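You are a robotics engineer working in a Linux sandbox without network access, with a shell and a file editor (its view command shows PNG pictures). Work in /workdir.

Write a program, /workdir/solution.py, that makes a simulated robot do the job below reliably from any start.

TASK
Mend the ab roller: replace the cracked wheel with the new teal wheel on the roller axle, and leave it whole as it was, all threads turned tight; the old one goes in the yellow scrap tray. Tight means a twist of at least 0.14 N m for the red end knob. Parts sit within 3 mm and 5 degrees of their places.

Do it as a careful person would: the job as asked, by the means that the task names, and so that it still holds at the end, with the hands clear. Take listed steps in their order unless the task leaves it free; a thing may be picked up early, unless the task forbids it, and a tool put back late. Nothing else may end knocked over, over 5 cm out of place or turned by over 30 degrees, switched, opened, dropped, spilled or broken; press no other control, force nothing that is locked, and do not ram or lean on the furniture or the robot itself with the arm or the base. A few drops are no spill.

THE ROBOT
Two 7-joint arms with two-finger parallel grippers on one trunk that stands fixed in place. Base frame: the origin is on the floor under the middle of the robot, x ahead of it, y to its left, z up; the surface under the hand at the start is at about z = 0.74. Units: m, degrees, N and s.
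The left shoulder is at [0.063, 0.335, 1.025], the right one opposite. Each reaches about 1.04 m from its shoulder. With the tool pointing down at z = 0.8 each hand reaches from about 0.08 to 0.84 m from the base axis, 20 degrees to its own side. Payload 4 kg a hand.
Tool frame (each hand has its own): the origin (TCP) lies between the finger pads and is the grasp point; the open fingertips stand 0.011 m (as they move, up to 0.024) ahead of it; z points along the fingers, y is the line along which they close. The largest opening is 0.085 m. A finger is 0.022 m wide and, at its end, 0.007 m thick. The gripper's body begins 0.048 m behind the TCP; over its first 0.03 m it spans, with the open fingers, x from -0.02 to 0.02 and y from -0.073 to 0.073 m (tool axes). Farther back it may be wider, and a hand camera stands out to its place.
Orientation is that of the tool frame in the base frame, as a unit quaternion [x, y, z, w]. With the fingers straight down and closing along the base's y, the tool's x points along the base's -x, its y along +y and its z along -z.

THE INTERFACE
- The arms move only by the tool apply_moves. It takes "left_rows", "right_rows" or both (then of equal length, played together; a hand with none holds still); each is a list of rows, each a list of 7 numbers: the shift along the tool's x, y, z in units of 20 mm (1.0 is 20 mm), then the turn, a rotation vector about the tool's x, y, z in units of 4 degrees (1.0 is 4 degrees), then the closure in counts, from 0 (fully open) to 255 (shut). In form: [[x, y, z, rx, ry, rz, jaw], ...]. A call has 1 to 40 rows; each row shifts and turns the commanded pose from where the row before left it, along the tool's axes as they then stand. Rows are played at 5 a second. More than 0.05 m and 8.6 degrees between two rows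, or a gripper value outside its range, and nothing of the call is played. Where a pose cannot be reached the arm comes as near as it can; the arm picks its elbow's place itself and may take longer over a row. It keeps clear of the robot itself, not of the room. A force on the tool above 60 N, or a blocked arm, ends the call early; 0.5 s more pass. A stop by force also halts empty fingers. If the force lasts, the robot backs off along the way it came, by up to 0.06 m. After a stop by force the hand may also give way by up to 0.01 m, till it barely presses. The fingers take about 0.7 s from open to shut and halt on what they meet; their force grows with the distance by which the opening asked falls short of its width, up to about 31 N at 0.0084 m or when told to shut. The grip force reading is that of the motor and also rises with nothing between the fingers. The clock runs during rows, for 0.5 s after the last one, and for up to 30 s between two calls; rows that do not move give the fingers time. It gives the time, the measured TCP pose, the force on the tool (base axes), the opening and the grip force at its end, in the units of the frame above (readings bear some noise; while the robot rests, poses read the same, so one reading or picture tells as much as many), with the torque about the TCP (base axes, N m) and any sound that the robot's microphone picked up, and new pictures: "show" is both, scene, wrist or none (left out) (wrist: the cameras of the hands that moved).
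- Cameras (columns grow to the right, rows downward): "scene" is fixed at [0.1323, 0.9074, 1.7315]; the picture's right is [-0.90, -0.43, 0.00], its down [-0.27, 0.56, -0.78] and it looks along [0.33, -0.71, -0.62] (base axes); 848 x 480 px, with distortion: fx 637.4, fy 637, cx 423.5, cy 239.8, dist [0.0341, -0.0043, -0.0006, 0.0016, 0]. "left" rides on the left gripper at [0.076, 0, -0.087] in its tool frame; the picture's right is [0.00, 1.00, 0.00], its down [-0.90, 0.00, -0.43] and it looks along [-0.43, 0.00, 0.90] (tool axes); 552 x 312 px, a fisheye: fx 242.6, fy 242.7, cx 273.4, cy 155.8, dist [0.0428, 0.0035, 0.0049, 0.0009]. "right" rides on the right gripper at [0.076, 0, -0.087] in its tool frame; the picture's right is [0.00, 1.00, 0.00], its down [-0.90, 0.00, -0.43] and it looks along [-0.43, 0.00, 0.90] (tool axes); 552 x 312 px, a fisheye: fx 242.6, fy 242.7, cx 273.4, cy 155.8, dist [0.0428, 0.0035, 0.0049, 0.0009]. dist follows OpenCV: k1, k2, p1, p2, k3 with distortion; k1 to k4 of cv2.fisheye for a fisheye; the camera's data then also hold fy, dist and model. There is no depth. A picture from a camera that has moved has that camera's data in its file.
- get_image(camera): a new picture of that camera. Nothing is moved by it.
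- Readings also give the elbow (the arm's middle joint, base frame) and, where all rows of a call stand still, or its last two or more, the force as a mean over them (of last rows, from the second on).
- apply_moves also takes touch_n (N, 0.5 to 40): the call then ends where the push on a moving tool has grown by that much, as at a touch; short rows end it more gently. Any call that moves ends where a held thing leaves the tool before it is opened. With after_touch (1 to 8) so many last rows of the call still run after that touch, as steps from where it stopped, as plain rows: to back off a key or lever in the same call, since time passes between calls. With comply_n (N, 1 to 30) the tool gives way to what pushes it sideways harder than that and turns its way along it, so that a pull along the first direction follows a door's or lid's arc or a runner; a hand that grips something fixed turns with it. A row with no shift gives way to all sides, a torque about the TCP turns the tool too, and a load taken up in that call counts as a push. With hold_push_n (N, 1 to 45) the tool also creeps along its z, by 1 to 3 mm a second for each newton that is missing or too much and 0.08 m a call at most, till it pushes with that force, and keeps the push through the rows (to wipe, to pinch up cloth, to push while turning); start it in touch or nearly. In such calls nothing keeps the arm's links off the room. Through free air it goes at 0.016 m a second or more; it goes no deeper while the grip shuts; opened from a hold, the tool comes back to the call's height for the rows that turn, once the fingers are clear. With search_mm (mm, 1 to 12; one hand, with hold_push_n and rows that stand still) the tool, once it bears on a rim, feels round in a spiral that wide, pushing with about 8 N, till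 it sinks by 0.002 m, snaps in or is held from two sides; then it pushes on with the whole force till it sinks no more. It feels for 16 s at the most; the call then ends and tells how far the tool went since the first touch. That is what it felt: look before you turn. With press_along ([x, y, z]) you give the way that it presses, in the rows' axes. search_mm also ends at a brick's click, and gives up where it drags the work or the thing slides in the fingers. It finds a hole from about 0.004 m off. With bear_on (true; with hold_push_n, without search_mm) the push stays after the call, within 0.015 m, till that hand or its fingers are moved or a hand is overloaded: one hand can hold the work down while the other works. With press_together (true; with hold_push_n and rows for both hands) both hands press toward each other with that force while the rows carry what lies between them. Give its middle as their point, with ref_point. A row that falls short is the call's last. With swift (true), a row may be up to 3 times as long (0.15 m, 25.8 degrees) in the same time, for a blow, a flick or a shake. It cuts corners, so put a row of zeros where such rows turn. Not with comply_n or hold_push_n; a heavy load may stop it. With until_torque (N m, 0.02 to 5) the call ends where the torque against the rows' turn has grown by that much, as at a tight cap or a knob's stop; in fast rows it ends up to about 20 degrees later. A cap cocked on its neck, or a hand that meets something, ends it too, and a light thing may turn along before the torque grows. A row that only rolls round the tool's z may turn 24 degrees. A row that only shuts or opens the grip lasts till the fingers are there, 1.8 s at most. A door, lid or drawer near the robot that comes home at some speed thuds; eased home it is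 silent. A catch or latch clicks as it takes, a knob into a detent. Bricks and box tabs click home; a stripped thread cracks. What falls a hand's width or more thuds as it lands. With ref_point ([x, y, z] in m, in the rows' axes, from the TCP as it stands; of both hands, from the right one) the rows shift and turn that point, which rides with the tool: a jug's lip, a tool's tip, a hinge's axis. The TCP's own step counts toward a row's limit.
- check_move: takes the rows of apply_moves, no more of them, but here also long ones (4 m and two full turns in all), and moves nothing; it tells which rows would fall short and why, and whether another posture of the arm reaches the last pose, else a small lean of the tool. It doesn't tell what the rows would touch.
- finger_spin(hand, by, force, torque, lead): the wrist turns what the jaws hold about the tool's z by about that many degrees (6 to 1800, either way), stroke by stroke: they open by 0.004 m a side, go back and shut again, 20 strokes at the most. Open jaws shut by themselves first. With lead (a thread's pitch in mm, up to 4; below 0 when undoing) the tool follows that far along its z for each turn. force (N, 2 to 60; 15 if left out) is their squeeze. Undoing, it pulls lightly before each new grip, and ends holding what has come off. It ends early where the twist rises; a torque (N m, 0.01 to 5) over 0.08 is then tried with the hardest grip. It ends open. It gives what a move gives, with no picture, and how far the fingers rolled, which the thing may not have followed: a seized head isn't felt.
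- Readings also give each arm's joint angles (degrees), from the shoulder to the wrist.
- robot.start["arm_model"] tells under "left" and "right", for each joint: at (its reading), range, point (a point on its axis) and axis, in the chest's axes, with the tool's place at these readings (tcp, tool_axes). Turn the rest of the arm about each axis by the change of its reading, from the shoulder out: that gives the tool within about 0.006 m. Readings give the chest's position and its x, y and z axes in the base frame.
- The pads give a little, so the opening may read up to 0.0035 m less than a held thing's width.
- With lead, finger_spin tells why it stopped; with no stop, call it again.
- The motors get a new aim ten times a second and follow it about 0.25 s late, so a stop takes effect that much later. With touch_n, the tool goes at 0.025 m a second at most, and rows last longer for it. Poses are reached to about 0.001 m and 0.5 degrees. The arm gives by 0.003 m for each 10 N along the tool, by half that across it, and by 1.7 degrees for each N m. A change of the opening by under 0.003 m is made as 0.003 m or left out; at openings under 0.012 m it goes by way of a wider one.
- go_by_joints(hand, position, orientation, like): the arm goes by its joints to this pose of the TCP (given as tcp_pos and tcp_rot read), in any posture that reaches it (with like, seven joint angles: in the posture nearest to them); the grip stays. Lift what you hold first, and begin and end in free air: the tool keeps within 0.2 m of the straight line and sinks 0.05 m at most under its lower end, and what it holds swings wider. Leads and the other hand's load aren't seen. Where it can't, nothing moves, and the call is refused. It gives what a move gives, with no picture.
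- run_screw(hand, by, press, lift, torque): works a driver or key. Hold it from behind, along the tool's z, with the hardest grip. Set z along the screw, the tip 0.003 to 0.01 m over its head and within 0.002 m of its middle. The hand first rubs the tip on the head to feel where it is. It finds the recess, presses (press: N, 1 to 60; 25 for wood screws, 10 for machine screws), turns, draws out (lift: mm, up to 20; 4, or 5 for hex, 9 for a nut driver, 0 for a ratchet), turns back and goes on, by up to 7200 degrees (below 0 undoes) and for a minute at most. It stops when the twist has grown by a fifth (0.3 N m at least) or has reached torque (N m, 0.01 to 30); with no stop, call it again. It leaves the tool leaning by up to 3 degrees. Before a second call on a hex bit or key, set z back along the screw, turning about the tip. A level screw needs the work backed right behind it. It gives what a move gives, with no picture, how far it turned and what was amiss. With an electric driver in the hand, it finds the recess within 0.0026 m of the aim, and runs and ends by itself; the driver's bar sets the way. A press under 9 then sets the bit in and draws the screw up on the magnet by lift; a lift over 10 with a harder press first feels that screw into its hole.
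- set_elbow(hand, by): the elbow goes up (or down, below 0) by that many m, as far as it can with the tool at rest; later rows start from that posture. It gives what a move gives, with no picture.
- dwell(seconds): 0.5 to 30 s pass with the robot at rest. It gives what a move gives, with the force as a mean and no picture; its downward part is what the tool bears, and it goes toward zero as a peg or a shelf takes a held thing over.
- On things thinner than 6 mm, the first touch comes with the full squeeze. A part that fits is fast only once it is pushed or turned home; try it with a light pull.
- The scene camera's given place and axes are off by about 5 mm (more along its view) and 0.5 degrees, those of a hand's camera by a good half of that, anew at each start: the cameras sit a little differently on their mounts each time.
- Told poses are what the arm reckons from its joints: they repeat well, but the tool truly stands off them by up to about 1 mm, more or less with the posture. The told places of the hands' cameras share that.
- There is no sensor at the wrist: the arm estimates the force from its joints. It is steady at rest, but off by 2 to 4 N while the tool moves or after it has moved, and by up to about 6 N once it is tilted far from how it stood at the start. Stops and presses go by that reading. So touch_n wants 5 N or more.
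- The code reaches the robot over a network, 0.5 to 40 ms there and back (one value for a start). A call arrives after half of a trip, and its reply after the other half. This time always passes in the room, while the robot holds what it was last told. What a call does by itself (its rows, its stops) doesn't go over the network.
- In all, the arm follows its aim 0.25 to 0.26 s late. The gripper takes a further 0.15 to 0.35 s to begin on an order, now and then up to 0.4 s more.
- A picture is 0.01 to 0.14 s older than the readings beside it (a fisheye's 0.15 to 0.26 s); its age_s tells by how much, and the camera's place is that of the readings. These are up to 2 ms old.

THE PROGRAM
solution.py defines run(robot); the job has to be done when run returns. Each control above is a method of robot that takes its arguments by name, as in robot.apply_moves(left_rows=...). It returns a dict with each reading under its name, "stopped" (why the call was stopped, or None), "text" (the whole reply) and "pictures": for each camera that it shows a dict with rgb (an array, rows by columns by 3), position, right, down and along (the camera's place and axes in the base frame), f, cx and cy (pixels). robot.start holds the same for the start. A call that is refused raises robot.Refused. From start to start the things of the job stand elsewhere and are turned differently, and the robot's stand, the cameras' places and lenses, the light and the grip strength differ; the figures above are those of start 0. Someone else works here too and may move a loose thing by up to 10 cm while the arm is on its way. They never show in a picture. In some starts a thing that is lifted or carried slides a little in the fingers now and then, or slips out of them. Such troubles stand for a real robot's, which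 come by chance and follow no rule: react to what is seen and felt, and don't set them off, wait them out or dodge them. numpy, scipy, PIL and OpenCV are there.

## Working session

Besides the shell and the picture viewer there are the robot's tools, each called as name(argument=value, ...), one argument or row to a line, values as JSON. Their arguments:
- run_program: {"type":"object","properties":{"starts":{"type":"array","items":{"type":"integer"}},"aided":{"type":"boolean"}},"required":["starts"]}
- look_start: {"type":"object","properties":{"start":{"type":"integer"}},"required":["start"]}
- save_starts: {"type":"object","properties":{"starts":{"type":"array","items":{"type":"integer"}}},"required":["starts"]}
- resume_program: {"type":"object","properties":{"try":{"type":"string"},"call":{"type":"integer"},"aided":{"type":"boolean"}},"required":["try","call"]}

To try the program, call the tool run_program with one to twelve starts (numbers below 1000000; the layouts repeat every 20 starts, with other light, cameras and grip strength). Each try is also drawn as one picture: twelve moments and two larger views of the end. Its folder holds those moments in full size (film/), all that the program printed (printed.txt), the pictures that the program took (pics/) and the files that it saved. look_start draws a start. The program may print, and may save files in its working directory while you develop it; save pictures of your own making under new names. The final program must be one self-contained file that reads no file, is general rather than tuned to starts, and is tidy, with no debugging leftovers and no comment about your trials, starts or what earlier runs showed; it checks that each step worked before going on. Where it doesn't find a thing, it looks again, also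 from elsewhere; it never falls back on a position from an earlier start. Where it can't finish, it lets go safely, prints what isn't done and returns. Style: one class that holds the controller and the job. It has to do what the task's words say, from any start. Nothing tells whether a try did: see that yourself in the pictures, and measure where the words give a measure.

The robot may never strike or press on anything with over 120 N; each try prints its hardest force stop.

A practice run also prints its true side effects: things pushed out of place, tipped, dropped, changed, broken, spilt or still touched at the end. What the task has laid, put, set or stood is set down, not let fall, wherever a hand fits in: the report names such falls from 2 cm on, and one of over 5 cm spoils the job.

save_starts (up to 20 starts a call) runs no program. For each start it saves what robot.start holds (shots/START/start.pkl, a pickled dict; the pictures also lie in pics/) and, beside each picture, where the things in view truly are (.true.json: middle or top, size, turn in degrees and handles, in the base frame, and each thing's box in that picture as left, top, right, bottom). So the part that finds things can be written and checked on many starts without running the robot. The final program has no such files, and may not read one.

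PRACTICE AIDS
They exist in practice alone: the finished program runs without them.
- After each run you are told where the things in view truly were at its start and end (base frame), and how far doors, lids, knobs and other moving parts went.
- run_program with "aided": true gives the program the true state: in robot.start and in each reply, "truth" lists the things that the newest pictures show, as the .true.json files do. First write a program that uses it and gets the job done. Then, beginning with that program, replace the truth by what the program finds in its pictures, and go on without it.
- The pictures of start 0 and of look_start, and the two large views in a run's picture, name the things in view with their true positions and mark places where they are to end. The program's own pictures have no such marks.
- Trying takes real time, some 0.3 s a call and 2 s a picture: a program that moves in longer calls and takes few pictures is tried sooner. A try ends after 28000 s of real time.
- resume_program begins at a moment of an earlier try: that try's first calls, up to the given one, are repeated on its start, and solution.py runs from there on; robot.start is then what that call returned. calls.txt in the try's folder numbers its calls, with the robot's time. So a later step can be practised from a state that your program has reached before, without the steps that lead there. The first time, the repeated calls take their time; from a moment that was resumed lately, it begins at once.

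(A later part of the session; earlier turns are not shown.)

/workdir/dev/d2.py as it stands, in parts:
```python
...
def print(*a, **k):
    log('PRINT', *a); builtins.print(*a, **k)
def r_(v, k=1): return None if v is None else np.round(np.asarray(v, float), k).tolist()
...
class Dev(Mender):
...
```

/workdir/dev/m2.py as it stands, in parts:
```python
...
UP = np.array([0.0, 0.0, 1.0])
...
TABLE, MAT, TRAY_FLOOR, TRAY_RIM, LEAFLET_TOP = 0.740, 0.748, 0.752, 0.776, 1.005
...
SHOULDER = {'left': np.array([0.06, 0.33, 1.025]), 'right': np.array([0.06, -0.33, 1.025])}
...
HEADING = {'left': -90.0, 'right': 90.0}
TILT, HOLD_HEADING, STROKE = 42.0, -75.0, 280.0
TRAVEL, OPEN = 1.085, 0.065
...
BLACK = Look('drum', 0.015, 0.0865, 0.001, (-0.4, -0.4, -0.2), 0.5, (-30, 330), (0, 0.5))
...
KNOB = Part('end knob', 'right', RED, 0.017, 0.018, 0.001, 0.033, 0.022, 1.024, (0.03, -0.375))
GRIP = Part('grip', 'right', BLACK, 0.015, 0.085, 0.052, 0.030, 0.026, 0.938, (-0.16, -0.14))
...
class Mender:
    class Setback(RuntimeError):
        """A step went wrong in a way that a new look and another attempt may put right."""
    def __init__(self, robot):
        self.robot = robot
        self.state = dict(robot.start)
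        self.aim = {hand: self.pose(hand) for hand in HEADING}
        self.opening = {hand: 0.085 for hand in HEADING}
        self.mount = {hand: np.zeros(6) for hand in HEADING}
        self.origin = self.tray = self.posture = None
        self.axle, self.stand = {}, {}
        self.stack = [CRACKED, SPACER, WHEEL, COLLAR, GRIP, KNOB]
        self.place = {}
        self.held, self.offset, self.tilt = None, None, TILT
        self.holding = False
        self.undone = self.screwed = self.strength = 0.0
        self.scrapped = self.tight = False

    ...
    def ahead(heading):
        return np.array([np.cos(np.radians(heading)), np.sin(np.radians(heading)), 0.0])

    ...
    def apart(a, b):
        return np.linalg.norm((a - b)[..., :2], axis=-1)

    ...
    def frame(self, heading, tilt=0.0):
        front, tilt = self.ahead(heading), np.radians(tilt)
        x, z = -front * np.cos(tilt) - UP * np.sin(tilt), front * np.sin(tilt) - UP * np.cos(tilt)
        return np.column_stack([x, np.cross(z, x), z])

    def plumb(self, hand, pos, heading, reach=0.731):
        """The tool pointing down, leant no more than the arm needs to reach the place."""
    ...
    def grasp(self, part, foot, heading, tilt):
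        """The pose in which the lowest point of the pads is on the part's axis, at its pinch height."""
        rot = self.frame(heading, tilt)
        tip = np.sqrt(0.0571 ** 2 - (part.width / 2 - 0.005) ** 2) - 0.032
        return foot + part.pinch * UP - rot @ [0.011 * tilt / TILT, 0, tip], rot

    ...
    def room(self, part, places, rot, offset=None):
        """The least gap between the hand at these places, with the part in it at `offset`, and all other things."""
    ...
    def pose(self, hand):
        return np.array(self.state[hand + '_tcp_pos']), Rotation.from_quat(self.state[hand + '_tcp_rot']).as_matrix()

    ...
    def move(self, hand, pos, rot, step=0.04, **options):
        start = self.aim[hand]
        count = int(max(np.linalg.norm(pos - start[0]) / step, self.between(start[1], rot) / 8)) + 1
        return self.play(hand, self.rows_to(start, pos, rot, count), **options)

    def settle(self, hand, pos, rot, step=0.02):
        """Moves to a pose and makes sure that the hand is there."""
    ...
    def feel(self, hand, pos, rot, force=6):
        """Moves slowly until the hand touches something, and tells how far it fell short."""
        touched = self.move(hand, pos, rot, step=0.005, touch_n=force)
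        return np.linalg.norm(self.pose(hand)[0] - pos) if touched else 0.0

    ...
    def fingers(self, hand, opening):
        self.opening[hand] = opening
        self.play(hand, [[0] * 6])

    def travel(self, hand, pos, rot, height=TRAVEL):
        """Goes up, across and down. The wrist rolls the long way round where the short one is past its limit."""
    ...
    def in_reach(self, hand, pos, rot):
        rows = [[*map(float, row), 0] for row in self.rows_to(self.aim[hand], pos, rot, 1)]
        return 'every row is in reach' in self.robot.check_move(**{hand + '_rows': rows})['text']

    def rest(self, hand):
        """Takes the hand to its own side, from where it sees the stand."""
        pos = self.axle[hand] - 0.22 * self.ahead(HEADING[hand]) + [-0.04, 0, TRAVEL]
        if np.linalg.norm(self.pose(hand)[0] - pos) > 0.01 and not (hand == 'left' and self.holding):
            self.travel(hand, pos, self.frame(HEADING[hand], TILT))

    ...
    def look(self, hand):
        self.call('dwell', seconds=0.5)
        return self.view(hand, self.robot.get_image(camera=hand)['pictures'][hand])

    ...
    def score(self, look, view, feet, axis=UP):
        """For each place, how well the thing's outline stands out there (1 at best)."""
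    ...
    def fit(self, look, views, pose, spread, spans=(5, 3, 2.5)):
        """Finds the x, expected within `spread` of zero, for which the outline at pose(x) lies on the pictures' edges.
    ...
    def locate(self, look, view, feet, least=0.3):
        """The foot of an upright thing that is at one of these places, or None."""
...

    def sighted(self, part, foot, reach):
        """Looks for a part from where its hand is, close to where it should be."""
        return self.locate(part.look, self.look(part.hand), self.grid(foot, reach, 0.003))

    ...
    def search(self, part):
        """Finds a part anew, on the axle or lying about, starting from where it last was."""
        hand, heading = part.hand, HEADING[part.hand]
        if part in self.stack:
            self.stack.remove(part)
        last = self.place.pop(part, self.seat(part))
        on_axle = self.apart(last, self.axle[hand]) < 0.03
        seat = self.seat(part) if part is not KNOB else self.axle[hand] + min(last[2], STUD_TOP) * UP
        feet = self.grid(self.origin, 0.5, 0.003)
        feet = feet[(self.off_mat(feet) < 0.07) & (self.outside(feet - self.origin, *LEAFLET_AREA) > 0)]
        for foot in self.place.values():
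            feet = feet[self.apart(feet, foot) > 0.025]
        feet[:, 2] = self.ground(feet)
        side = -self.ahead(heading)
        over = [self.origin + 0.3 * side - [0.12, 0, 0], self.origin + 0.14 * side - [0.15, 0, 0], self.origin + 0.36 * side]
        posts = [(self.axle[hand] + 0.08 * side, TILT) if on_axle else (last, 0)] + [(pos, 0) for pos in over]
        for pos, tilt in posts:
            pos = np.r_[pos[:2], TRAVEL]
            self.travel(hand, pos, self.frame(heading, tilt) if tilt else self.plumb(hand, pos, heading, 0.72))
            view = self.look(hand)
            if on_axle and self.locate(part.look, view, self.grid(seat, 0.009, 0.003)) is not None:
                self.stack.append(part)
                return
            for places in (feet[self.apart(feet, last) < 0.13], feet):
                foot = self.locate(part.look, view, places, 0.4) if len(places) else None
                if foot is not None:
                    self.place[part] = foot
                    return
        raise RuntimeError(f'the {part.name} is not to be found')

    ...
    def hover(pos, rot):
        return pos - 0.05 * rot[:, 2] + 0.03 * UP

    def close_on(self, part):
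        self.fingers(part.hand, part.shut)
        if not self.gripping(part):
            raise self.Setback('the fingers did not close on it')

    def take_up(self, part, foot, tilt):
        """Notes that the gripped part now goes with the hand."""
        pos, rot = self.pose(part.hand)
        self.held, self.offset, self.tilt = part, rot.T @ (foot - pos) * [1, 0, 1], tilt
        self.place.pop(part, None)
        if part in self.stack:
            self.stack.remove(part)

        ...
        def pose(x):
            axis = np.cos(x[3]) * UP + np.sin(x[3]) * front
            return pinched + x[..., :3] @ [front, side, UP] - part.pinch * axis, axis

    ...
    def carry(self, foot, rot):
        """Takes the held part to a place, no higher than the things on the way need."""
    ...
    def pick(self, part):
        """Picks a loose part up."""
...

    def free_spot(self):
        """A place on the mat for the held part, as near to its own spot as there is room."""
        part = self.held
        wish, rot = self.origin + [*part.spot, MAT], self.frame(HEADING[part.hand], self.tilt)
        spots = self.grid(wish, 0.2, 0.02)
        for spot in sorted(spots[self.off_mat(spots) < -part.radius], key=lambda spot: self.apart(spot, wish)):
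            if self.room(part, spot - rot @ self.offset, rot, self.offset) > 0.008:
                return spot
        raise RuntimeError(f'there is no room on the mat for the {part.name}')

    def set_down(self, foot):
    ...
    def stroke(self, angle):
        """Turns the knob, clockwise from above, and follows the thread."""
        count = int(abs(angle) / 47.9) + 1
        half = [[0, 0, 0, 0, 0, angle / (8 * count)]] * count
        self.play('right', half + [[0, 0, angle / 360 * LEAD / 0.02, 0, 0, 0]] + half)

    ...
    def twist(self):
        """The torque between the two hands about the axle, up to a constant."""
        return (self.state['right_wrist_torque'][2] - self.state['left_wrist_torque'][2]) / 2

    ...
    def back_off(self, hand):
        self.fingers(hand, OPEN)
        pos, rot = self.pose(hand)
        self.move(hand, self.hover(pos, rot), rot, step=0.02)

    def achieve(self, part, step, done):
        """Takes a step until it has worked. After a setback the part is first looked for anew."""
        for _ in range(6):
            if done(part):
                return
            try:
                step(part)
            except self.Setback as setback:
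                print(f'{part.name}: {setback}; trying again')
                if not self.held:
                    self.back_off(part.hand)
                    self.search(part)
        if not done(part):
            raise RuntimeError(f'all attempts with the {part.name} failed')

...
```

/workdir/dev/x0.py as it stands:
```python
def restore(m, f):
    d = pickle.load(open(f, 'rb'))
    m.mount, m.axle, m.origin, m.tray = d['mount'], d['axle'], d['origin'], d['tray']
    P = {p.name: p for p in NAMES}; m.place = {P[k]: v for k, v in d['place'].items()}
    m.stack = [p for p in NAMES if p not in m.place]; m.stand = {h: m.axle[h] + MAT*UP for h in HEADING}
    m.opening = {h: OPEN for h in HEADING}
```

View /tmp/m.png

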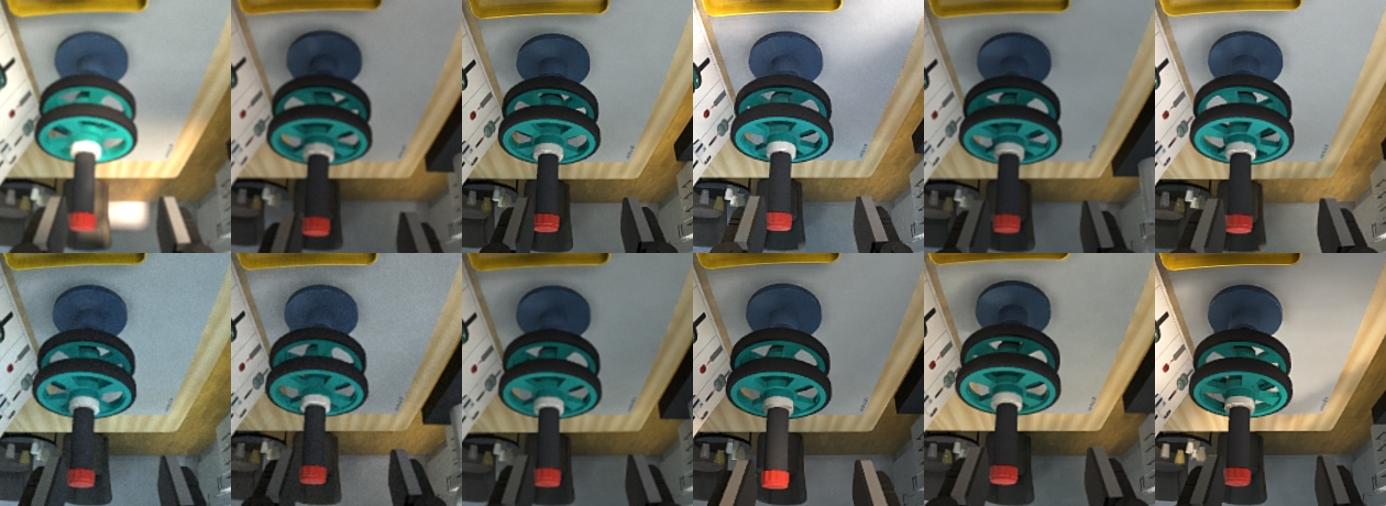

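run_program(
  starts=[112,113,114,115,116,117,118,119,233,346,459,574],
)

```text
start 112: the program ran to its end; ended at 807 s after 500 calls; force stops 0; side effects: none; picture: runs/025_start112/film.png
truly, at the start (base frame, m): teal wheel middle [0.547, 0.114, 0.765], turned -36.0 degrees; orange spacer middle [0.64, -0.07, 0.885], turned -90.0 degrees; teal wheel middle [0.64, -0.07, 0.909], turned -90.0 degrees; white collar middle [0.64, -0.07, 0.932], turned -90.0 degrees; black grip middle [0.64, -0.07, 0.98], turned -90.0 degrees; red end knob middle [0.64, -0.07, 1.033], turned -90.0 degrees; cracked wheel middle [0.64, -0.07, 0.861], turned -90.0 degrees; scrap top [0.65, -0.285, 0.752], turned -90.0 degrees
truly, at the end (base frame, m): teal wheel middle [0.64, -0.07, 0.861], turned -77.0 degrees; teal wheel middle [0.64, -0.07, 0.909], turned -131.0 degrees; white collar middle [0.641, -0.07, 0.932], turned -131.0 degrees; black grip middle [0.64, -0.071, 0.98], turned -132.0 degrees; red end knob middle [0.641, -0.07, 1.033], turned -53.0 degrees; cracked wheel middle [0.651, -0.29, 0.769], turned -89.0 degrees; scrap top [0.65, -0.285, 0.752], turned -90.0 degrees; yellow scrap tray middle [0.65, -0.285, 0.762], turned -90.0 degrees; repair stand middle [0.641, -0.07, 0.773], turned -90.0 degrees; ab roller board middle [0.59, -0.07, 0.744], turned -90.0 degrees; leaflet middle [0.865, -0.07, 0.873], turned -90.0 degrees
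The roller is mended, its knob is tight and the cracked wheel lies in the tray.

start 113: the program ran to its end; ended at 782 s after 496 calls; force stops 0; side effects: none; picture: runs/025_start113/film.png
truly, at the start (base frame, m): teal wheel middle [0.465, 0.117, 0.765], turned 71.0 degrees; orange spacer middle [0.49, -0.07, 0.885], turned -90.0 degrees; teal wheel middle [0.49, -0.07, 0.909], turned -90.0 degrees; white collar middle [0.49, -0.07, 0.932], turned -90.0 degrees; black grip middle [0.49, -0.07, 0.98], turned -90.0 degrees; red end knob middle [0.49, -0.07, 1.033], turned -90.0 degrees; cracked wheel middle [0.49, -0.07, 0.861], turned -90.0 degrees; scrap top [0.5, -0.285, 0.752], turned -90.0 degrees; roller axle middle [0.49, -0.07, 0.894], turned -90.0 degrees; repair stand middle [0.49, -0.07, 0.773], turned -90.0 degrees; ab roller board middle [0.44, -0.07, 0.744], turned -90.0 degrees; leaflet middle [0.715, -0.07, 0.873], turned -90.0 degrees
truly, at the end (base frame, m): teal wheel middle [0.49, -0.07, 0.861], turned -4.0 degrees; teal wheel middle [0.49, -0.071, 0.909], turned -164.0 degrees; white collar middle [0.489, -0.07, 0.932], turned -163.0 degrees; black grip middle [0.489, -0.071, 0.98], turned -163.0 degrees; red end knob middle [0.49, -0.07, 1.033], turned -88.0 degrees; cracked wheel middle [0.503, -0.29, 0.769], turned -88.0 degrees; scrap top [0.5, -0.285, 0.752], turned -90.0 degrees; roller axle middle [0.49, -0.07, 0.894], turned -163.0 degrees; yellow scrap tray middle [0.5, -0.285, 0.762], turned -90.0 degrees; repair stand middle [0.49, -0.07, 0.773], turned -90.0 degrees; ab roller board middle [0.44, -0.07, 0.744], turned -90.0 degrees; leaflet middle [0.715, -0.07, 0.873], turned -90.0 degrees
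The roller is mended, its knob is tight and the cracked wheel lies in the tray.

start 114: the program ran to its end; ended at 798 s after 519 calls; force stops 0; side effects: none; picture: runs/025_start114/film.png
truly, at the start (base frame, m): teal wheel middle [0.391, 0.118, 0.765], turned 27.0 degrees; orange spacer middle [0.49, -0.07, 0.885], turned -90.0 degrees; teal wheel middle [0.49, -0.07, 0.909], turned -90.0 degrees; white collar middle [0.49, -0.07, 0.932], turned -90.0 degrees; black grip middle [0.49, -0.07, 0.98], turned -90.0 degrees; red end knob middle [0.49, -0.07, 1.033], turned -90.0 degrees; cracked wheel middle [0.49, -0.07, 0.861], turned -90.0 degrees; scrap top [0.5, -0.285, 0.752], turned -90.0 degrees; roller axle middle [0.49, -0.07, 0.894], turned -90.0 degrees; repair stand middle [0.49, -0.07, 0.773], turned -90.0 degrees; ab roller board middle [0.44, -0.07, 0.744], turned -90.0 degrees; leaflet middle [0.715, -0.07, 0.873], turned -90.0 degrees
truly, at the end (base frame, m): teal wheel middle [0.49, -0.07, 0.861], turned -14.0 degrees; orange spacer middle [0.491, -0.071, 0.885], turned -128.0 degrees; teal wheel middle [0.49, -0.07, 0.909], turned -126.0 degrees; white collar middle [0.49, -0.07, 0.932], turned -128.0 degrees; black grip middle [0.49, -0.07, 0.98], turned -128.0 degrees; red end knob middle [0.49, -0.07, 1.033], turned -53.0 degrees; cracked wheel middle [0.503, -0.288, 0.769], turned -86.0 degrees; scrap top [0.5, -0.285, 0.752], turned -90.0 degrees; roller axle middle [0.49, -0.07, 0.894], turned -126.0 degrees; yellow scrap tray middle [0.5, -0.285, 0.762], turned -90.0 degrees; repair stand middle [0.49, -0.07, 0.773], turned -90.0 degrees; ab roller board middle [0.44, -0.07, 0.744], turned -90.0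 degrees; leaflet middle [0.715, -0.07, 0.873], turned -90.0 degrees
new wheel: it is not where it was; trying again
The roller is mended, its knob is tight and the cracked wheel lies in the tray.

start 115: the program ran to its end; ended at 780 s after 497 calls; force stops 0; side effects: none; picture: runs/025_start115/film.png
truly, at the start (base frame, m): teal wheel middle [0.493, 0.206, 0.765], turned -19.0 degrees; orange spacer middle [0.49, -0.07, 0.885], turned -90.0 degrees; teal wheel middle [0.49, -0.07, 0.909], turned -90.0 degrees; white collar middle [0.49, -0.07, 0.932], turned -90.0 degrees; black grip middle [0.49, -0.07, 0.98], turned -90.0 degrees; red end knob middle [0.49, -0.07, 1.033], turned -90.0 degrees; cracked wheel middle [0.49, -0.07, 0.861], turned -90.0 degrees; scrap top [0.5, -0.285, 0.752], turned -90.0 degrees; roller axle middle [0.49, -0.07, 0.894], turned -90.0 degrees; yellow scrap tray middle [0.5, -0.285, 0.762], turned -90.0 degrees; repair stand middle [0.49, -0.07, 0.773], turned -90.0 degrees; ab roller board middle [0.44, -0.07, 0.744], turned -90.0 degrees
truly, at the end (base frame, m): teal wheel middle [0.489, -0.071, 0.861], turned -61.0 degrees; orange spacer middle [0.49, -0.07, 0.885], turned -131.0 degrees; teal wheel middle [0.49, -0.07, 0.909], turned -129.0 degrees; white collar middle [0.49, -0.071, 0.932], turned -131.0 degrees; black grip middle [0.489, -0.07, 0.98], turned -129.0 degrees; red end knob middle [0.49, -0.07, 1.033], turned -54.0 degrees; cracked wheel middle [0.502, -0.289, 0.769], turned -87.0 degrees; scrap top [0.5, -0.285, 0.752], turned -90.0 degrees; roller axle middle [0.49, -0.07, 0.894], turned -129.0 degrees; yellow scrap tray middle [0.5, -0.285, 0.762], turned -90.0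 degrees; repair stand middle [0.49, -0.07, 0.773], turned -90.0 degrees; ab roller board middle [0.44, -0.07, 0.744], turned -90.0 degrees; leaflet middle [0.715, -0.07, 0.873], turned -90.0 degrees
The roller is mended, its knob is tight and the cracked wheel lies in the tray.

start 116: the program ran to its end; ended at 799 s after 495 calls; force stops 0; side effects: none; picture: runs/025_start116/film.png
truly, at the start (base frame, m): teal wheel middle [0.488, 0.208, 0.765], turned -3.0 degrees; orange spacer middle [0.54, -0.02, 0.885], turned -90.0 degrees; teal wheel middle [0.54, -0.02, 0.909], turned -90.0 degrees; white collar middle [0.54, -0.02, 0.932], turned -90.0 degrees; black grip middle [0.54, -0.02, 0.98], turned -90.0 degrees; red end knob middle [0.54, -0.02, 1.033], turned -90.0 degrees; cracked wheel middle [0.54, -0.02, 0.861], turned -90.0 degrees; scrap top [0.55, -0.235, 0.752], turned -90.0 degrees; roller axle middle [0.54, -0.02, 0.894], turned -90.0 degrees; yellow scrap tray middle [0.55, -0.235, 0.762], turned -90.0 degrees; repair stand middle [0.54, -0.02, 0.773], turned -90.0 degrees; ab roller board middle [0.49, -0.02, 0.744], turned -90.0 degrees
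truly, at the end (base frame, m): teal wheel middle [0.54, -0.02, 0.861], turned -40.0 degrees; teal wheel middle [0.54, -0.02, 0.909], turned -125.0 degrees; white collar middle [0.54, -0.02, 0.932], turned -126.0 degrees; black grip middle [0.54, -0.02, 0.98], turned -126.0 degrees; red end knob middle [0.54, -0.02, 1.033], turned -48.0 degrees; cracked wheel middle [0.552, -0.238, 0.769], turned -89.0 degrees; scrap top [0.55, -0.235, 0.752], turned -90.0 degrees; roller axle middle [0.54, -0.02, 0.894], turned -124.0 degrees; yellow scrap tray middle [0.55, -0.235, 0.762], turned -90.0 degrees; repair stand middle [0.54, -0.02, 0.773], turned -90.0 degrees; ab roller board middle [0.49, -0.02, 0.744], turned -90.0 degrees; leaflet middle [0.765, -0.02, 0.873], turned -90.0 degrees
The roller is mended, its knob is tight and the cracked wheel lies in the tray.

start 117: the program ran to its end; ended at 816 s after 508 calls; force stops 0; side effects: none; picture: runs/025_start117/film.png
truly, at the start (base frame, m): teal wheel middle [0.526, 0.145, 0.765], turned 177.0 degrees; orange spacer middle [0.54, -0.02, 0.885], turned -90.0 degrees; teal wheel middle [0.54, -0.02, 0.909], turned -90.0 degrees; white collar middle [0.54, -0.02, 0.932], turned -90.0 degrees; black grip middle [0.54, -0.02, 0.98], turned -90.0 degrees; red end knob middle [0.54, -0.02, 1.033], turned -90.0 degrees; cracked wheel middle [0.54, -0.02, 0.861], turned -90.0 degrees; scrap top [0.55, -0.235, 0.752], turned -90.0 degrees; roller axle middle [0.54, -0.02, 0.894], turned -90.0 degrees; yellow scrap tray middle [0.55, -0.235, 0.762], turned -90.0 degrees; repair stand middle [0.54, -0.02, 0.773], turned -90.0 degrees; ab roller board middle [0.49, -0.02, 0.744], turned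 -90.0 degrees
truly, at the end (base frame, m): teal wheel middle [0.54, -0.021, 0.861], turned 135.0 degrees; orange spacer middle [0.54, -0.021, 0.885], turned -130.0 degrees; teal wheel middle [0.54, -0.021, 0.909], turned -129.0 degrees; white collar middle [0.54, -0.021, 0.932], turned -129.0 degrees; black grip middle [0.539, -0.021, 0.98], turned -129.0 degrees; red end knob middle [0.54, -0.021, 1.033], turned -52.0 degrees; cracked wheel middle [0.552, -0.24, 0.769], turned -88.0 degrees; scrap top [0.55, -0.235, 0.752], turned -90.0 degrees; roller axle middle [0.54, -0.021, 0.894], turned -129.0 degrees; yellow scrap tray middle [0.55, -0.235, 0.762], turned -90.0 degrees; repair stand middle [0.54, -0.02, 0.773], turned -90.0 degrees; ab roller board middle [0.49, -0.02, 0.744], turned -90.0 degrees; leaflet middle [0.765, -0.02, 0.873], turned -90.0 degrees
The roller is mended, its knob is tight and the cracked wheel lies in the tray.

start 118: the program ran to its end; ended at 795 s after 514 calls; force stops 0; side effects: none; picture: runs/025_start118/film.png
truly, at the start (base frame, m): teal wheel middle [0.505, 0.18, 0.765], turned -112.0 degrees; orange spacer middle [0.49, -0.12, 0.885], turned -90.0 degrees; teal wheel middle [0.49, -0.12, 0.909], turned -90.0 degrees; white collar middle [0.49, -0.12, 0.932], turned -90.0 degrees; black grip middle [0.49, -0.12, 0.98], turned -90.0 degrees; red end knob middle [0.49, -0.12, 1.033], turned -90.0 degrees; cracked wheel middle [0.49, -0.12, 0.861], turned -90.0 degrees; scrap top [0.5, -0.335, 0.752], turned -90.0 degrees; roller axle middle [0.49, -0.12, 0.894], turned -90.0 degrees; repair stand middle [0.49, -0.12, 0.773], turned -90.0 degrees
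truly, at the end (base frame, m): teal wheel middle [0.489, -0.12, 0.861], turned -166.0 degrees; orange spacer middle [0.49, -0.12, 0.885], turned -144.0 degrees; teal wheel middle [0.489, -0.12, 0.909], turned -142.0 degrees; white collar middle [0.489, -0.12, 0.932], turned -142.0 degrees; black grip middle [0.49, -0.12, 0.98], turned -142.0 degrees; red end knob middle [0.49, -0.12, 1.033], turned -65.0 degrees; cracked wheel middle [0.501, -0.338, 0.769], turned -88.0 degrees; scrap top [0.5, -0.335, 0.752], turned -90.0 degrees; roller axle middle [0.49, -0.12, 0.894], turned -141.0 degrees; yellow scrap tray middle [0.5, -0.335, 0.762], turned -90.0 degrees; repair stand middle [0.49, -0.12, 0.773], turned -90.0 degrees; ab roller board middle [0.44, -0.12, 0.744], turned -90.0 degrees; leaflet middle [0.715, -0.12, 0.873], turned -90.0 degrees
The roller is mended, its knob is tight and the cracked wheel lies in the tray.

start 119: the program ran to its end; ended at 822 s after 515 calls; force stops 0; side effects: none; picture: runs/025_start119/film.png
truly, at the start (base frame, m): teal wheel middle [0.561, 0.25, 0.765], turned 17.0 degrees; orange spacer middle [0.54, -0.02, 0.885], turned -90.0 degrees; teal wheel middle [0.54, -0.02, 0.909], turned -90.0 degrees; white collar middle [0.54, -0.02, 0.932], turned -90.0 degrees; black grip middle [0.54, -0.02, 0.98], turned -90.0 degrees; red end knob middle [0.54, -0.02, 1.033], turned -90.0 degrees; cracked wheel middle [0.54, -0.02, 0.861], turned -90.0 degrees; scrap top [0.55, -0.235, 0.752], turned -90.0 degrees; roller axle middle [0.54, -0.02, 0.894], turned -90.0 degrees; yellow scrap tray middle [0.55, -0.235, 0.762], turned -90.0 degrees; repair stand middle [0.54, -0.02, 0.773], turned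 -90.0 degrees; ab roller board middle [0.49, -0.02, 0.744], turned -90.0 degrees
truly, at the end (base frame, m): teal wheel middle [0.542, -0.02, 0.861], turned -59.0 degrees; teal wheel middle [0.541, -0.021, 0.909], turned -165.0 degrees; white collar middle [0.541, -0.02, 0.932], turned -165.0 degrees; black grip middle [0.54, -0.021, 0.98], turned -164.0 degrees; red end knob middle [0.541, -0.02, 1.033], turned -90.0 degrees; cracked wheel middle [0.551, -0.238, 0.769], turned -88.0 degrees; scrap top [0.55, -0.235, 0.752], turned -90.0 degrees; roller axle middle [0.541, -0.02, 0.894], turned -165.0 degrees; yellow scrap tray middle [0.55, -0.235, 0.762], turned -90.0 degrees; repair stand middle [0.54, -0.021, 0.773], turned -90.0 degrees; ab roller board middle [0.49, -0.02, 0.744], turned -90.0 degrees; leaflet middle [0.765, -0.02, 0.873], turned -90.0 degrees
The roller is mended, its knob is tight and the cracked wheel lies in the tray.

start 233: the program ran to its end; ended at 796 s after 510 calls; force stops 0; side effects: none; picture: runs/025_start233/film.png
truly, at the start (base frame, m): teal wheel middle [0.465, 0.117, 0.765], turned 71.0 degrees; orange spacer middle [0.49, -0.07, 0.885], turned -90.0 degrees; teal wheel middle [0.49, -0.07, 0.909], turned -90.0 degrees; white collar middle [0.49, -0.07, 0.932], turned -90.0 degrees; black grip middle [0.49, -0.07, 0.98], turned -90.0 degrees; red end knob middle [0.49, -0.07, 1.033], turned -90.0 degrees; cracked wheel middle [0.49, -0.07, 0.861], turned -90.0 degrees; scrap top [0.5, -0.285, 0.752], turned -90.0 degrees; roller axle middle [0.49, -0.07, 0.894], turned -90.0 degrees; repair stand middle [0.49, -0.07, 0.773], turned -90.0 degrees; ab roller board middle [0.44,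 -0.07, 0.744], turned -90.0 degrees; leaflet middle [0.715, -0.07, 0.873], turned -90.0 degrees; yellow scrap tray middle [0.5, -0.285, 0.762], turned -90.0 degrees
truly, at the end (base frame, m): teal wheel middle [0.489, -0.069, 0.861], turned -8.0 degrees; teal wheel middle [0.49, -0.07, 0.909], turned -169.0 degrees; white collar middle [0.489, -0.07, 0.932], turned -168.0 degrees; black grip middle [0.489, -0.07, 0.98], turned -168.0 degrees; red end knob middle [0.489, -0.07, 1.033], turned -90.0 degrees; cracked wheel middle [0.502, -0.288, 0.769], turned -88.0 degrees; scrap top [0.5, -0.285, 0.752], turned -90.0 degrees; yellow scrap tray middle [0.5, -0.285, 0.762], turned -90.0 degrees; repair stand middle [0.49, -0.07, 0.773], turned -90.0 degrees; ab roller board middle [0.44, -0.07, 0.744], turned -90.0 degrees; leaflet middle [0.715, -0.07, 0.873], turned -90.0 degrees
The roller is mended, its knob is tight and the cracked wheel lies in the tray.

start 346: the program ran to its end; ended at 848 s after 509 calls; force stops 0; side effects: none; picture: runs/025_start346/film.png
truly, at the start (base frame, m): teal wheel middle [0.659, 0.285, 0.765], turned 179.0 degrees; orange spacer middle [0.64, -0.02, 0.885], turned -90.0 degrees; teal wheel middle [0.64, -0.02, 0.909], turned -90.0 degrees; white collar middle [0.64, -0.02, 0.932], turned -90.0 degrees; black grip middle [0.64, -0.02, 0.98], turned -90.0 degrees; red end knob middle [0.64, -0.02, 1.033], turned -90.0 degrees; cracked wheel middle [0.64, -0.02, 0.861], turned -90.0 degrees; scrap top [0.65, -0.235, 0.752], turned -90.0 degrees; roller axle middle [0.64, -0.02, 0.894], turned -90.0 degrees; ab roller board middle [0.59, -0.02, 0.744], turned -90.0 degrees; yellow scrap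 tray middle [0.65, -0.235, 0.762], turned -90.0 degrees; repair stand middle [0.64, -0.02, 0.773], turned -90.0 degrees
truly, at the end (base frame, m): teal wheel middle [0.639, -0.02, 0.861], turned 142.0 degrees; teal wheel middle [0.639, -0.021, 0.909], turned -125.0 degrees; white collar middle [0.64, -0.021, 0.932], turned -126.0 degrees; black grip middle [0.639, -0.021, 0.98], turned -125.0 degrees; red end knob middle [0.64, -0.02, 1.033], turned -38.0 degrees; cracked wheel middle [0.654, -0.244, 0.769], turned -89.0 degrees; scrap top [0.65, -0.235, 0.752], turned -90.0 degrees; roller axle middle [0.64, -0.02, 0.894], turned -125.0 degrees; yellow scrap tray middle [0.65, -0.235, 0.762], turned -90.0 degrees; repair stand middle [0.64, -0.02, 0.773], turned -90.0 degrees; ab roller board middle [0.59, -0.02, 0.744], turned -90.0 degrees; leaflet middle [0.865, -0.02, 0.873], turned -90.0 degrees
The roller is mended, its knob is tight and the cracked wheel lies in the tray.

start 459: the program ran to its end; ended at 800 s after 504 calls; force stops 0; side effects: none; picture: runs/025_start459/film.png
truly, at the start (base frame, m): teal wheel middle [0.561, 0.25, 0.765], turned 17.0 degrees; orange spacer middle [0.54, -0.02, 0.885], turned -90.0 degrees; teal wheel middle [0.54, -0.02, 0.909], turned -90.0 degrees; white collar middle [0.54, -0.02, 0.932], turned -90.0 degrees; black grip middle [0.54, -0.02, 0.98], turned -90.0 degrees; red end knob middle [0.54, -0.02, 1.033], turned -90.0 degrees; cracked wheel middle [0.54, -0.02, 0.861], turned -90.0 degrees; scrap top [0.55, -0.235, 0.752], turned -90.0 degrees; roller axle middle [0.54, -0.02, 0.894], turned -90.0 degrees; yellow scrap tray middle [0.55, -0.235, 0.762], turned -90.0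 degrees; repair stand middle [0.54, -0.02, 0.773], turned -90.0 degrees; ab roller board middle [0.49, -0.02, 0.744], turned -90.0 degrees
truly, at the end (base frame, m): teal wheel middle [0.539, -0.02, 0.861], turned -25.0 degrees; teal wheel middle [0.539, -0.021, 0.909], turned -131.0 degrees; white collar middle [0.539, -0.021, 0.932], turned -132.0 degrees; black grip middle [0.539, -0.021, 0.98], turned -131.0 degrees; red end knob middle [0.539, -0.02, 1.033], turned -55.0 degrees; cracked wheel middle [0.552, -0.24, 0.769], turned -90.0 degrees; scrap top [0.55, -0.235, 0.752], turned -90.0 degrees; roller axle middle [0.539, -0.02, 0.894], turned -133.0 degrees; yellow scrap tray middle [0.55, -0.235, 0.762], turned -90.0 degrees; repair stand middle [0.54, -0.02, 0.773], turned -90.0 degrees; ab roller board middle [0.49, -0.02, 0.744], turned -90.0 degrees; leaflet middle [0.765, -0.02, 0.873], turned -90.0 degrees
The roller is mended, its knob is tight and the cracked wheel lies in the tray.

start 574: the program ran to its end; ended at 831 s after 533 calls; force stops 0; side effects: none; picture: runs/025_start574/film.png
truly, at the start (base frame, m): teal wheel middle [0.391, 0.118, 0.765], turned 27.0 degrees; orange spacer middle [0.49, -0.07, 0.885], turned -90.0 degrees; teal wheel middle [0.49, -0.07, 0.909], turned -90.0 degrees; white collar middle [0.49, -0.07, 0.932], turned -90.0 degrees; black grip middle [0.49, -0.07, 0.98], turned -90.0 degrees; red end knob middle [0.49, -0.07, 1.033], turned -90.0 degrees; cracked wheel middle [0.49, -0.07, 0.861], turned -90.0 degrees; scrap top [0.5, -0.285, 0.752], turned -90.0 degrees; roller axle middle [0.49, -0.07, 0.894], turned -90.0 degrees; repair stand middle [0.49, -0.07, 0.773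], turned -90.0 degrees; ab roller board middle [0.44, -0.07, 0.744], turned -90.0 degrees; yellow scrap tray middle [0.5, -0.285, 0.762], turned -90.0 degrees; leaflet middle [0.715, -0.07, 0.873], turned -90.0 degrees
truly, at the end (base frame, m): teal wheel middle [0.489, -0.07, 0.861], turned -11.0 degrees; orange spacer middle [0.49, -0.07, 0.885], turned -126.0 degrees; teal wheel middle [0.489, -0.07, 0.909], turned -125.0 degrees; white collar middle [0.489, -0.07, 0.932], turned -126.0 degrees; black grip middle [0.489, -0.07, 0.98], turned -127.0 degrees; red end knob middle [0.489, -0.07, 1.033], turned -50.0 degrees; cracked wheel middle [0.504, -0.29, 0.769], turned -87.0 degrees; scrap top [0.5, -0.285, 0.752], turned -90.0 degrees; roller axle middle [0.489, -0.07, 0.894], turned -125.0 degrees; yellow scrap tray middle [0.5, -0.285, 0.762], turned -90.0 degrees; repair stand middle [0.49, -0.07, 0.773], turned -90.0 degrees; ab roller board middle [0.44, -0.07, 0.744], turned -90.0 degrees; leaflet middle [0.715, -0.07, 0.873], turned -90.0 degrees
grip: it slipped out of the fingers; trying again
The roller is mended, its knob is tight and the cracked wheel lies in the tray.
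```

```bash
cd /workdir && tail -75 runs/025_start346/calls.txt | awk '{print $1,$2,$4}' | tr '\n' ';'; echo; head -3 runs/025_start346/calls.txt; ls runs/025_start346/pics | tail -5; cat runs/025_start346/printed.txt
```

```text
435 698.6 apply_moves;436 704.6 apply_moves;437 705.8 apply_moves;438 711.2 apply_moves;439 712.0 apply_moves;440 713.3 apply_moves;441 719.0 apply_moves;442 720.1 apply_moves;443 725.5 apply_moves;444 726.3 apply_moves;445 727.0 apply_moves;446 727.8 apply_moves;447 729.1 apply_moves;448 734.9 apply_moves;449 736.1 apply_moves;450 741.5 apply_moves;451 742.3 apply_moves;452 743.0 apply_moves;453 743.8 apply_moves;454 744.9 apply_moves;455 750.6 apply_moves;456 751.7 apply_moves;457 752.9 apply_moves;458 758.4 apply_moves;459 759.4 apply_moves;460 760.5 apply_moves;461 766.1 apply_moves;462 767.1 apply_moves;463 772.6 apply_moves;464 773.4 apply_moves;465 774.1 apply_moves;466 774.9 apply_moves;467 776.0 apply_moves;468 777.3 apply_moves;469 778.7 apply_moves;470 780.0 apply_moves;471 781.6 apply_moves;472 783.0 apply_moves;473 784.5 apply_moves;474 785.8 apply_moves;475 787.2 apply_moves;476 788.3 apply_moves;477 793.7 apply_moves;478 794.5 apply_moves;479 795.2 apply_moves;480 796.0 apply_moves;481 797.1 apply_moves;482 798.5 apply_moves;483 800.0 apply_moves;484 801.5 apply_moves;485 802.9 apply_moves;486 804.2 apply_moves;487 805.4 apply_moves;488 806.5 apply_moves;489 810.1 apply_moves;490 811.1 apply_moves;491 811.8 apply_moves;492 813.0 apply_moves;493 814.3 apply_moves;494 815.6 apply_moves;495 816.8 apply_moves;496 817.9 apply_moves;497 820.5 apply_moves;498 821.6 apply_moves;499 825.1 apply_moves;500 829.0 apply_moves;501 830.1 apply_moves;502 832.6 apply_moves;503 835.0 apply_moves;504 845.2 go_by_joints;505 846.3 apply_moves;506 847.4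 dwell;507 847.4 get_image;508 848.4 dwell;509 848.5 get_image;
1 2.3 s go_by_joints
2 3.9 s go_by_joints
3 4.7 s apply_moves
475_right.png
560_left.json
560_left.png
562_right.json
562_right.png
The roller is mended, its knob is tight and the cracked wheel lies in the tray.
```

```bash
cd /workdir && cat > dev/x1.py <<'E'
def run(robot):
    m = Dev(robot)
    def show(tag):
        rep = robot.get_image(camera='scene'); T = list(rep.get('truth') or ())
        for c in ('left', 'right'): T += list(robot.get_image(camera=c).get('truth') or ())
        d = {t['name']: t['yaw'] for t in T if t['name'] in ('red end knob', 'roller axle', 'black grip')}
        print(tag, d, round(Mender.twist(m), 3), m.state['right_wrist_torque'][2], m.state['left_wrist_torque'][2])
    m.opening = {'left': 0.03, 'right': 0.046}
    print(m.state['left_width'], m.state['left_gripper_force'], m.state['right_width'], m.pose('right')[0])
    show('open')
    m.fingers('right', KNOB.shut); show('shut')
    for i in range(8):
        m.stroke(2 if i < 5 else 8); show(i)
    m.fingers('right', 0.046); show('open')
E
cat dev/m2.py dev/d2.py dev/x1.py > solution.py
```

```text
(no output)
```

resume_program(
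  try="025_start346",
  call=497,
  aided=true,
)

```text
start 346: the program ran to its end; ended at 835 s after 43 calls; force stops 0; side effects: ab axle is still touched; picture: runs/026_start346/film.png
truly, at the start (base frame, m): teal wheel middle [0.659, 0.285, 0.765], turned 179.0 degrees; orange spacer middle [0.64, -0.02, 0.885], turned -90.0 degrees; teal wheel middle [0.64, -0.02, 0.909], turned -90.0 degrees; white collar middle [0.64, -0.02, 0.932], turned -90.0 degrees; black grip middle [0.64, -0.02, 0.98], turned -90.0 degrees; red end knob middle [0.64, -0.02, 1.033], turned -90.0 degrees; cracked wheel middle [0.64, -0.02, 0.861], turned -90.0 degrees; scrap top [0.65, -0.235, 0.752], turned -90.0 degrees; roller axle middle [0.64, -0.02, 0.894], turned -90.0 degrees; ab roller board middle [0.59, -0.02, 0.744], turned -90.0 degrees; yellow scrap tray middle [0.65, -0.235, 0.762], turned -90.0 degrees; repair stand middle [0.64, -0.02, 0.773], turned -90.0 degrees
truly, at the end (base frame, m): teal wheel middle [0.639, -0.02, 0.861], turned 127.0 degrees; orange spacer middle [0.639, -0.021, 0.885], turned -141.0 degrees; teal wheel middle [0.639, -0.02, 0.909], turned -140.0 degrees; white collar middle [0.64, -0.02, 0.932], turned -141.0 degrees; black grip middle [0.639, -0.021, 0.98], turned -141.0 degrees; red end knob middle [0.64, -0.02, 1.033], turned -53.0 degrees; cracked wheel middle [0.654, -0.244, 0.769], turned -89.0 degrees; scrap top [0.65, -0.235, 0.752], turned -90.0 degrees; roller axle middle [0.64, -0.02, 0.894], turned -140.0 degrees; repair stand middle [0.64, -0.02, 0.773], turned -90.0 degrees; ab roller board middle [0.59, -0.02, 0.744], turned -90.0 degrees; leaflet middle [0.865, -0.02, 0.873], turned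 -90.0 degrees; yellow scrap tray middle [0.65, -0.235, 0.762], turned -90.0 degrees
0.0296 22.9 0.0461 [ 0.6418 -0.0207  1.0478]
open {'black grip': -125.0, 'red end knob': -38.0, 'roller axle': -125.0} -0.045 0.19 0.28
shut {'black grip': -125.0, 'red end knob': -38.0, 'roller axle': -125.0} 0.01 0.2 0.18
0 {'black grip': -126.0, 'red end knob': -38.0, 'roller axle': -125.0} 0.235 0.37 -0.1
1 {'black grip': -126.0, 'red end knob': -38.0, 'roller axle': -125.0} 0.235 0.4 -0.07
2 {'black grip': -126.0, 'red end knob': -38.0, 'roller axle': -125.0} 0.05 0.27 0.17
3 {'black grip': -126.0, 'red end knob': -38.0, 'roller axle': -125.0} -0.02 0.17 0.21
4 {'black grip': -126.0, 'red end knob': -38.0, 'roller axle': -125.0} -0.08 0.19 0.35
5 {'black grip': -126.0, 'red end knob': -39.0, 'roller axle': -126.0} 0.135 0.35 0.08
6 {'black grip': -133.0, 'red end knob': -46.0, 'roller axle': -133.0} 0.13 0.39 0.13
7 {'black grip': -141.0, 'red end knob': -53.0, 'roller axle': -140.0} 0.305 0.54 -0.07
open {'black grip': -141.0, 'red end knob': -53.0, 'roller axle': -140.0} -0.25 -0.07 0.43
```

```bash
cd /workdir && cp dev/m2.py solution.py && cp dev/m2.py dev/m3.py && python - <<'E'
s=open('dev/m3.py').read()
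def rep(old,new):
    global s
    assert s.count(old)==1, old
    s=s.replace(old,new)
rep("""        self.origin = self.tray = self.posture = None
""","""        self.origin = self.tray = self.posture = self.fallen = None
""")
rep("""    def sighted(self, part, foot, reach):
""","""    def locate_fallen(self, view, places, foot):
        \"\"\"The middle and heading of the grip, if it looks more like lying at one of these places than standing at `foot`.\"\"\"
        middles, headings = places[::2] + GRIP.radius * UP, range(0, 180, 12)
        scores = np.array([self.score(BLACK, view, middles - BLACK.height / 2 * axis, axis) for axis in map(self.ahead, headings)])
        turn, index = np.unravel_index(scores.argmax(), scores.shape)
        standing = 0 if foot is None else self.score(BLACK, view, foot[None])[0]
        return (middles[index], headings[turn]) if scores.max() > max(standing, 0.55) else None

    def sighted(self, part, foot, reach):
""")
rep("""            for places in (feet[self.apart(feet, last) < 0.13], feet):
                foot = self.locate(part.look, view, places, 0.4) if len(places) else None
                if foot is not None:
""","""            for places in filter(len, (feet[self.apart(feet, last) < 0.13], feet)):
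                foot = self.locate(part.look, view, places, 0.4)
                self.fallen = self.locate_fallen(view, places, foot) if part is GRIP else None
                if self.fallen:
                    return
                if foot is not None:
""")
rep("""    def free_spot(self):
""","""    def stand_up(self):
        \"\"\"Takes the fallen grip so that the hand has its usual tilt once the grip is upright, and sets it down.\"\"\"
        hand, (middle, heading) = GRIP.hand, self.fallen
        self.place[GRIP], self.fallen, self.opening[hand] = middle, None, OPEN

        def pose(x):
            axis = -self.frame(heading + x[3], x[4] - 90)[:, 2]
            return middle + x[:3] - BLACK.height / 2 * axis, axis

        views = []
        for across in (-0.07, 0.07):
            pos = np.r_[middle[:2] + across * self.ahead(HEADING[hand])[:2], TRAVEL]
            self.travel(hand, pos, self.plumb(hand, pos, HEADING[hand], 0.72))
            views.append(self.look(hand))
        x, share = self.fit(BLACK, views, pose, [0.01, 0.01, 0.01, 10, 15], (12, 8, 5, 3, 2.5))
        if share < 0.4:
            raise self.Setback('it is not where it was')
        ways = [self.grasp(GRIP, middle + x[:3] - (GRIP.pinch + 0.009) * UP, heading + x[3] + turn, TILT - 90 + sign * x[4]) + (sign,)
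                for turn, sign in ((0, 1), (180, -1))]
        ways.sort(key=lambda way: (SHOULDER[hand] - middle) @ way[1][:, 2])
        for target, rot, sign in ways:
            if self.room(GRIP, [target, self.hover(target, rot)], rot) > -0.006 and self.in_reach(hand, target, rot):
                break
        else:
            raise RuntimeError('the hand cannot get at the fallen grip')
        self.travel(hand, self.hover(target, rot), rot)
        self.settle(hand, target + 0.025 * UP, rot)
        if self.feel(hand, target, rot) > 0.006:
            raise self.Setback('the fingers met something')
        self.close_on(GRIP)
        self.take_up(GRIP, middle + x[:3] - sign * GRIP.height / 2 * pose(x)[1], TILT)
        self.move(hand, np.r_[target[:2], TRAVEL], rot)
        self.set_down(self.free_spot())

    def free_spot(self):
""")
rep("""                step(part)
""","""                if self.fallen:
                    self.stand_up()
                else:
                    step(part)
""")
open('dev/m3.py','w').write(s)
E
grep -n " 56[0-9]\.[0-9] s" runs/017_start33/calls.txt
cat > dev/x1.py <<'E'
def run(robot):
    m = Dev(robot); restore(m, '/workdir/runs/017_start33/055_sighted-pick_grip.pkl')
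    m.rest('left'); part = m.cur = GRIP
    def truth():
        m.look('right'); return [(r_(t['centre']-m.origin, 3), t['yaw'], t['tilt']) for t in m.truth if t['name'] == 'black grip']
    for d, h, v in DROPS:
        try:
            m.pick(part); rot = m.frame(90, m.tilt)
            m.carry(m.origin + [*d, MAT + h], rot); m.held = None; m.opening['right'] = 0.04
            m.move('right', m.pose('right')[0] + v, rot, step=0.02); m.place[part] = np.array(m.origin + [*d, MAT + h])
            m.back_off('right'); m.search(part); print('drop', d, h, 'found', m.fallen and (r_(m.fallen[0]-m.origin, 3), m.fallen[1]), r_(m.place.get(part), 3), truth())
            m.achieve(part, m.park, m.place.__contains__)
            print('  parked', r_(m.place[part]-m.origin, 3), truth(), m.state['t'])
        except Exception as e: print('EXC', traceback.format_exc()[-300:]); break
DROPS = [((-.16, -.14), .25, (0, 0, -.04)), ((-.16, -.14), .1, (0, 0, .06)), ((-.16, -.14), .3, (.08, .07, 0)), ((-.08, -.07), .31, (-.08, -.07, 0)),
         ((-.16, -.14), .05, (0, 0, .06)), ((-.16, -.14), .3, (0, 0, -.1)), ((-.05, -.04), .31, (-.1, -.09, 0))]
E
cat dev/m3.py dev/d2.py dev/x0.py dev/x1.py > solution.py
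```

```text
367:367 560.7 s apply_moves
368:368 562.4 s apply_moves
369:369 562.4 s check_move
370:370 564.1 s apply_moves
371:371 566.0 s apply_moves
372:372 568.3 s apply_moves
373:373 569.3 s dwell
374:374 569.4 s get_image
```

resume_program(
  try="017_start33",
  call=368,
  aided=true,
)

```text
start 33: the program ran to its end; ended at 698 s after 115 calls; force stops 0; side effects: ab grip is still touched; picture: runs/027_start33/film.png
truly, at the start (base frame, m): teal wheel middle [0.465, 0.117, 0.765], turned 71.0 degrees; orange spacer middle [0.49, -0.07, 0.885], turned -90.0 degrees; teal wheel middle [0.49, -0.07, 0.909], turned -90.0 degrees; white collar middle [0.49, -0.07, 0.932], turned -90.0 degrees; black grip middle [0.49, -0.07, 0.98], turned -90.0 degrees; red end knob middle [0.49, -0.07, 1.033], turned -90.0 degrees; cracked wheel middle [0.49, -0.07, 0.861], turned -90.0 degrees; scrap top [0.5, -0.285, 0.752], turned -90.0 degrees; roller axle middle [0.49, -0.07, 0.894], turned -90.0 degrees; repair stand middle [0.49, -0.07, 0.773], turned -90.0 degrees; ab roller board middle [0.44, -0.07, 0.744], turned -90.0 degrees; leaflet middle [0.715, -0.07, 0.873], turned -90.0 degrees
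truly, at the end (base frame, m): teal wheel middle [0.49, -0.07, 0.861], turned 71.0 degrees; orange spacer middle [0.491, -0.071, 0.885], turned -89.0 degrees; teal wheel middle [0.49, -0.071, 0.909], turned -88.0 degrees; white collar middle [0.49, -0.07, 0.932], turned -88.0 degrees; black grip middle [0.332, -0.217, 0.799], turned 72.0 degrees; red end knob middle [0.521, -0.45, 0.757], turned 89.0 degrees; cracked wheel middle [0.504, -0.289, 0.769], turned -87.0 degrees; scrap top [0.5, -0.285, 0.752], turned -90.0 degrees; yellow scrap tray middle [0.5, -0.285, 0.762], turned -90.0 degrees; ab roller board middle [0.44, -0.07, 0.744], turned -90.0 degrees; roller axle middle [0.49, -0.071, 0.894], turned -86.0 degrees; repair stand middle [0.49, -0.07, 0.773], turned -90.0 degrees; leaflet middle [0.715, -0.07, 0.873], turned -90.0 degrees
drop (-0.16, -0.14) 0.25 found None [0.333, -0.214, 0.748] [([-0.159, -0.137, 0.79], -94.0, 0)]
  parked [-0.159, -0.139, 0.748] [([-0.159, -0.137, 0.79], -94.0, 0)] 591.9
drop (-0.16, -0.14) 0.1 found None [0.333, -0.214, 0.748] [([-0.158, -0.137, 0.79], -86.0, 0)]
  parked [-0.158, -0.139, 0.748] [([-0.158, -0.137, 0.79], -86.0, 0)] 618.5
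drop (-0.16, -0.14) 0.3 found ([-0.204, -0.126, 0.763], 0) None [([-0.203, -0.124, 0.762], -92.0, 90)]
  parked [-0.16, -0.143, 0.748] [([-0.159, -0.141, 0.79], 72.0, 180)] 682.8
EXC n move
    return self.play(hand, self.rows_to(start, pos, rot, count), **options)
           ~~~~~~~~~^^^^^^^^^^^^^^^^^^^^^^^^^^^^^^^^^^^^^^^^^^^^^^^^^^^^^^^
  File "solution.py", line 200, in play
    raise self.Setback('the hold on it gave way')
<run_path>.Mender.Setback: the hold on it gave way
```

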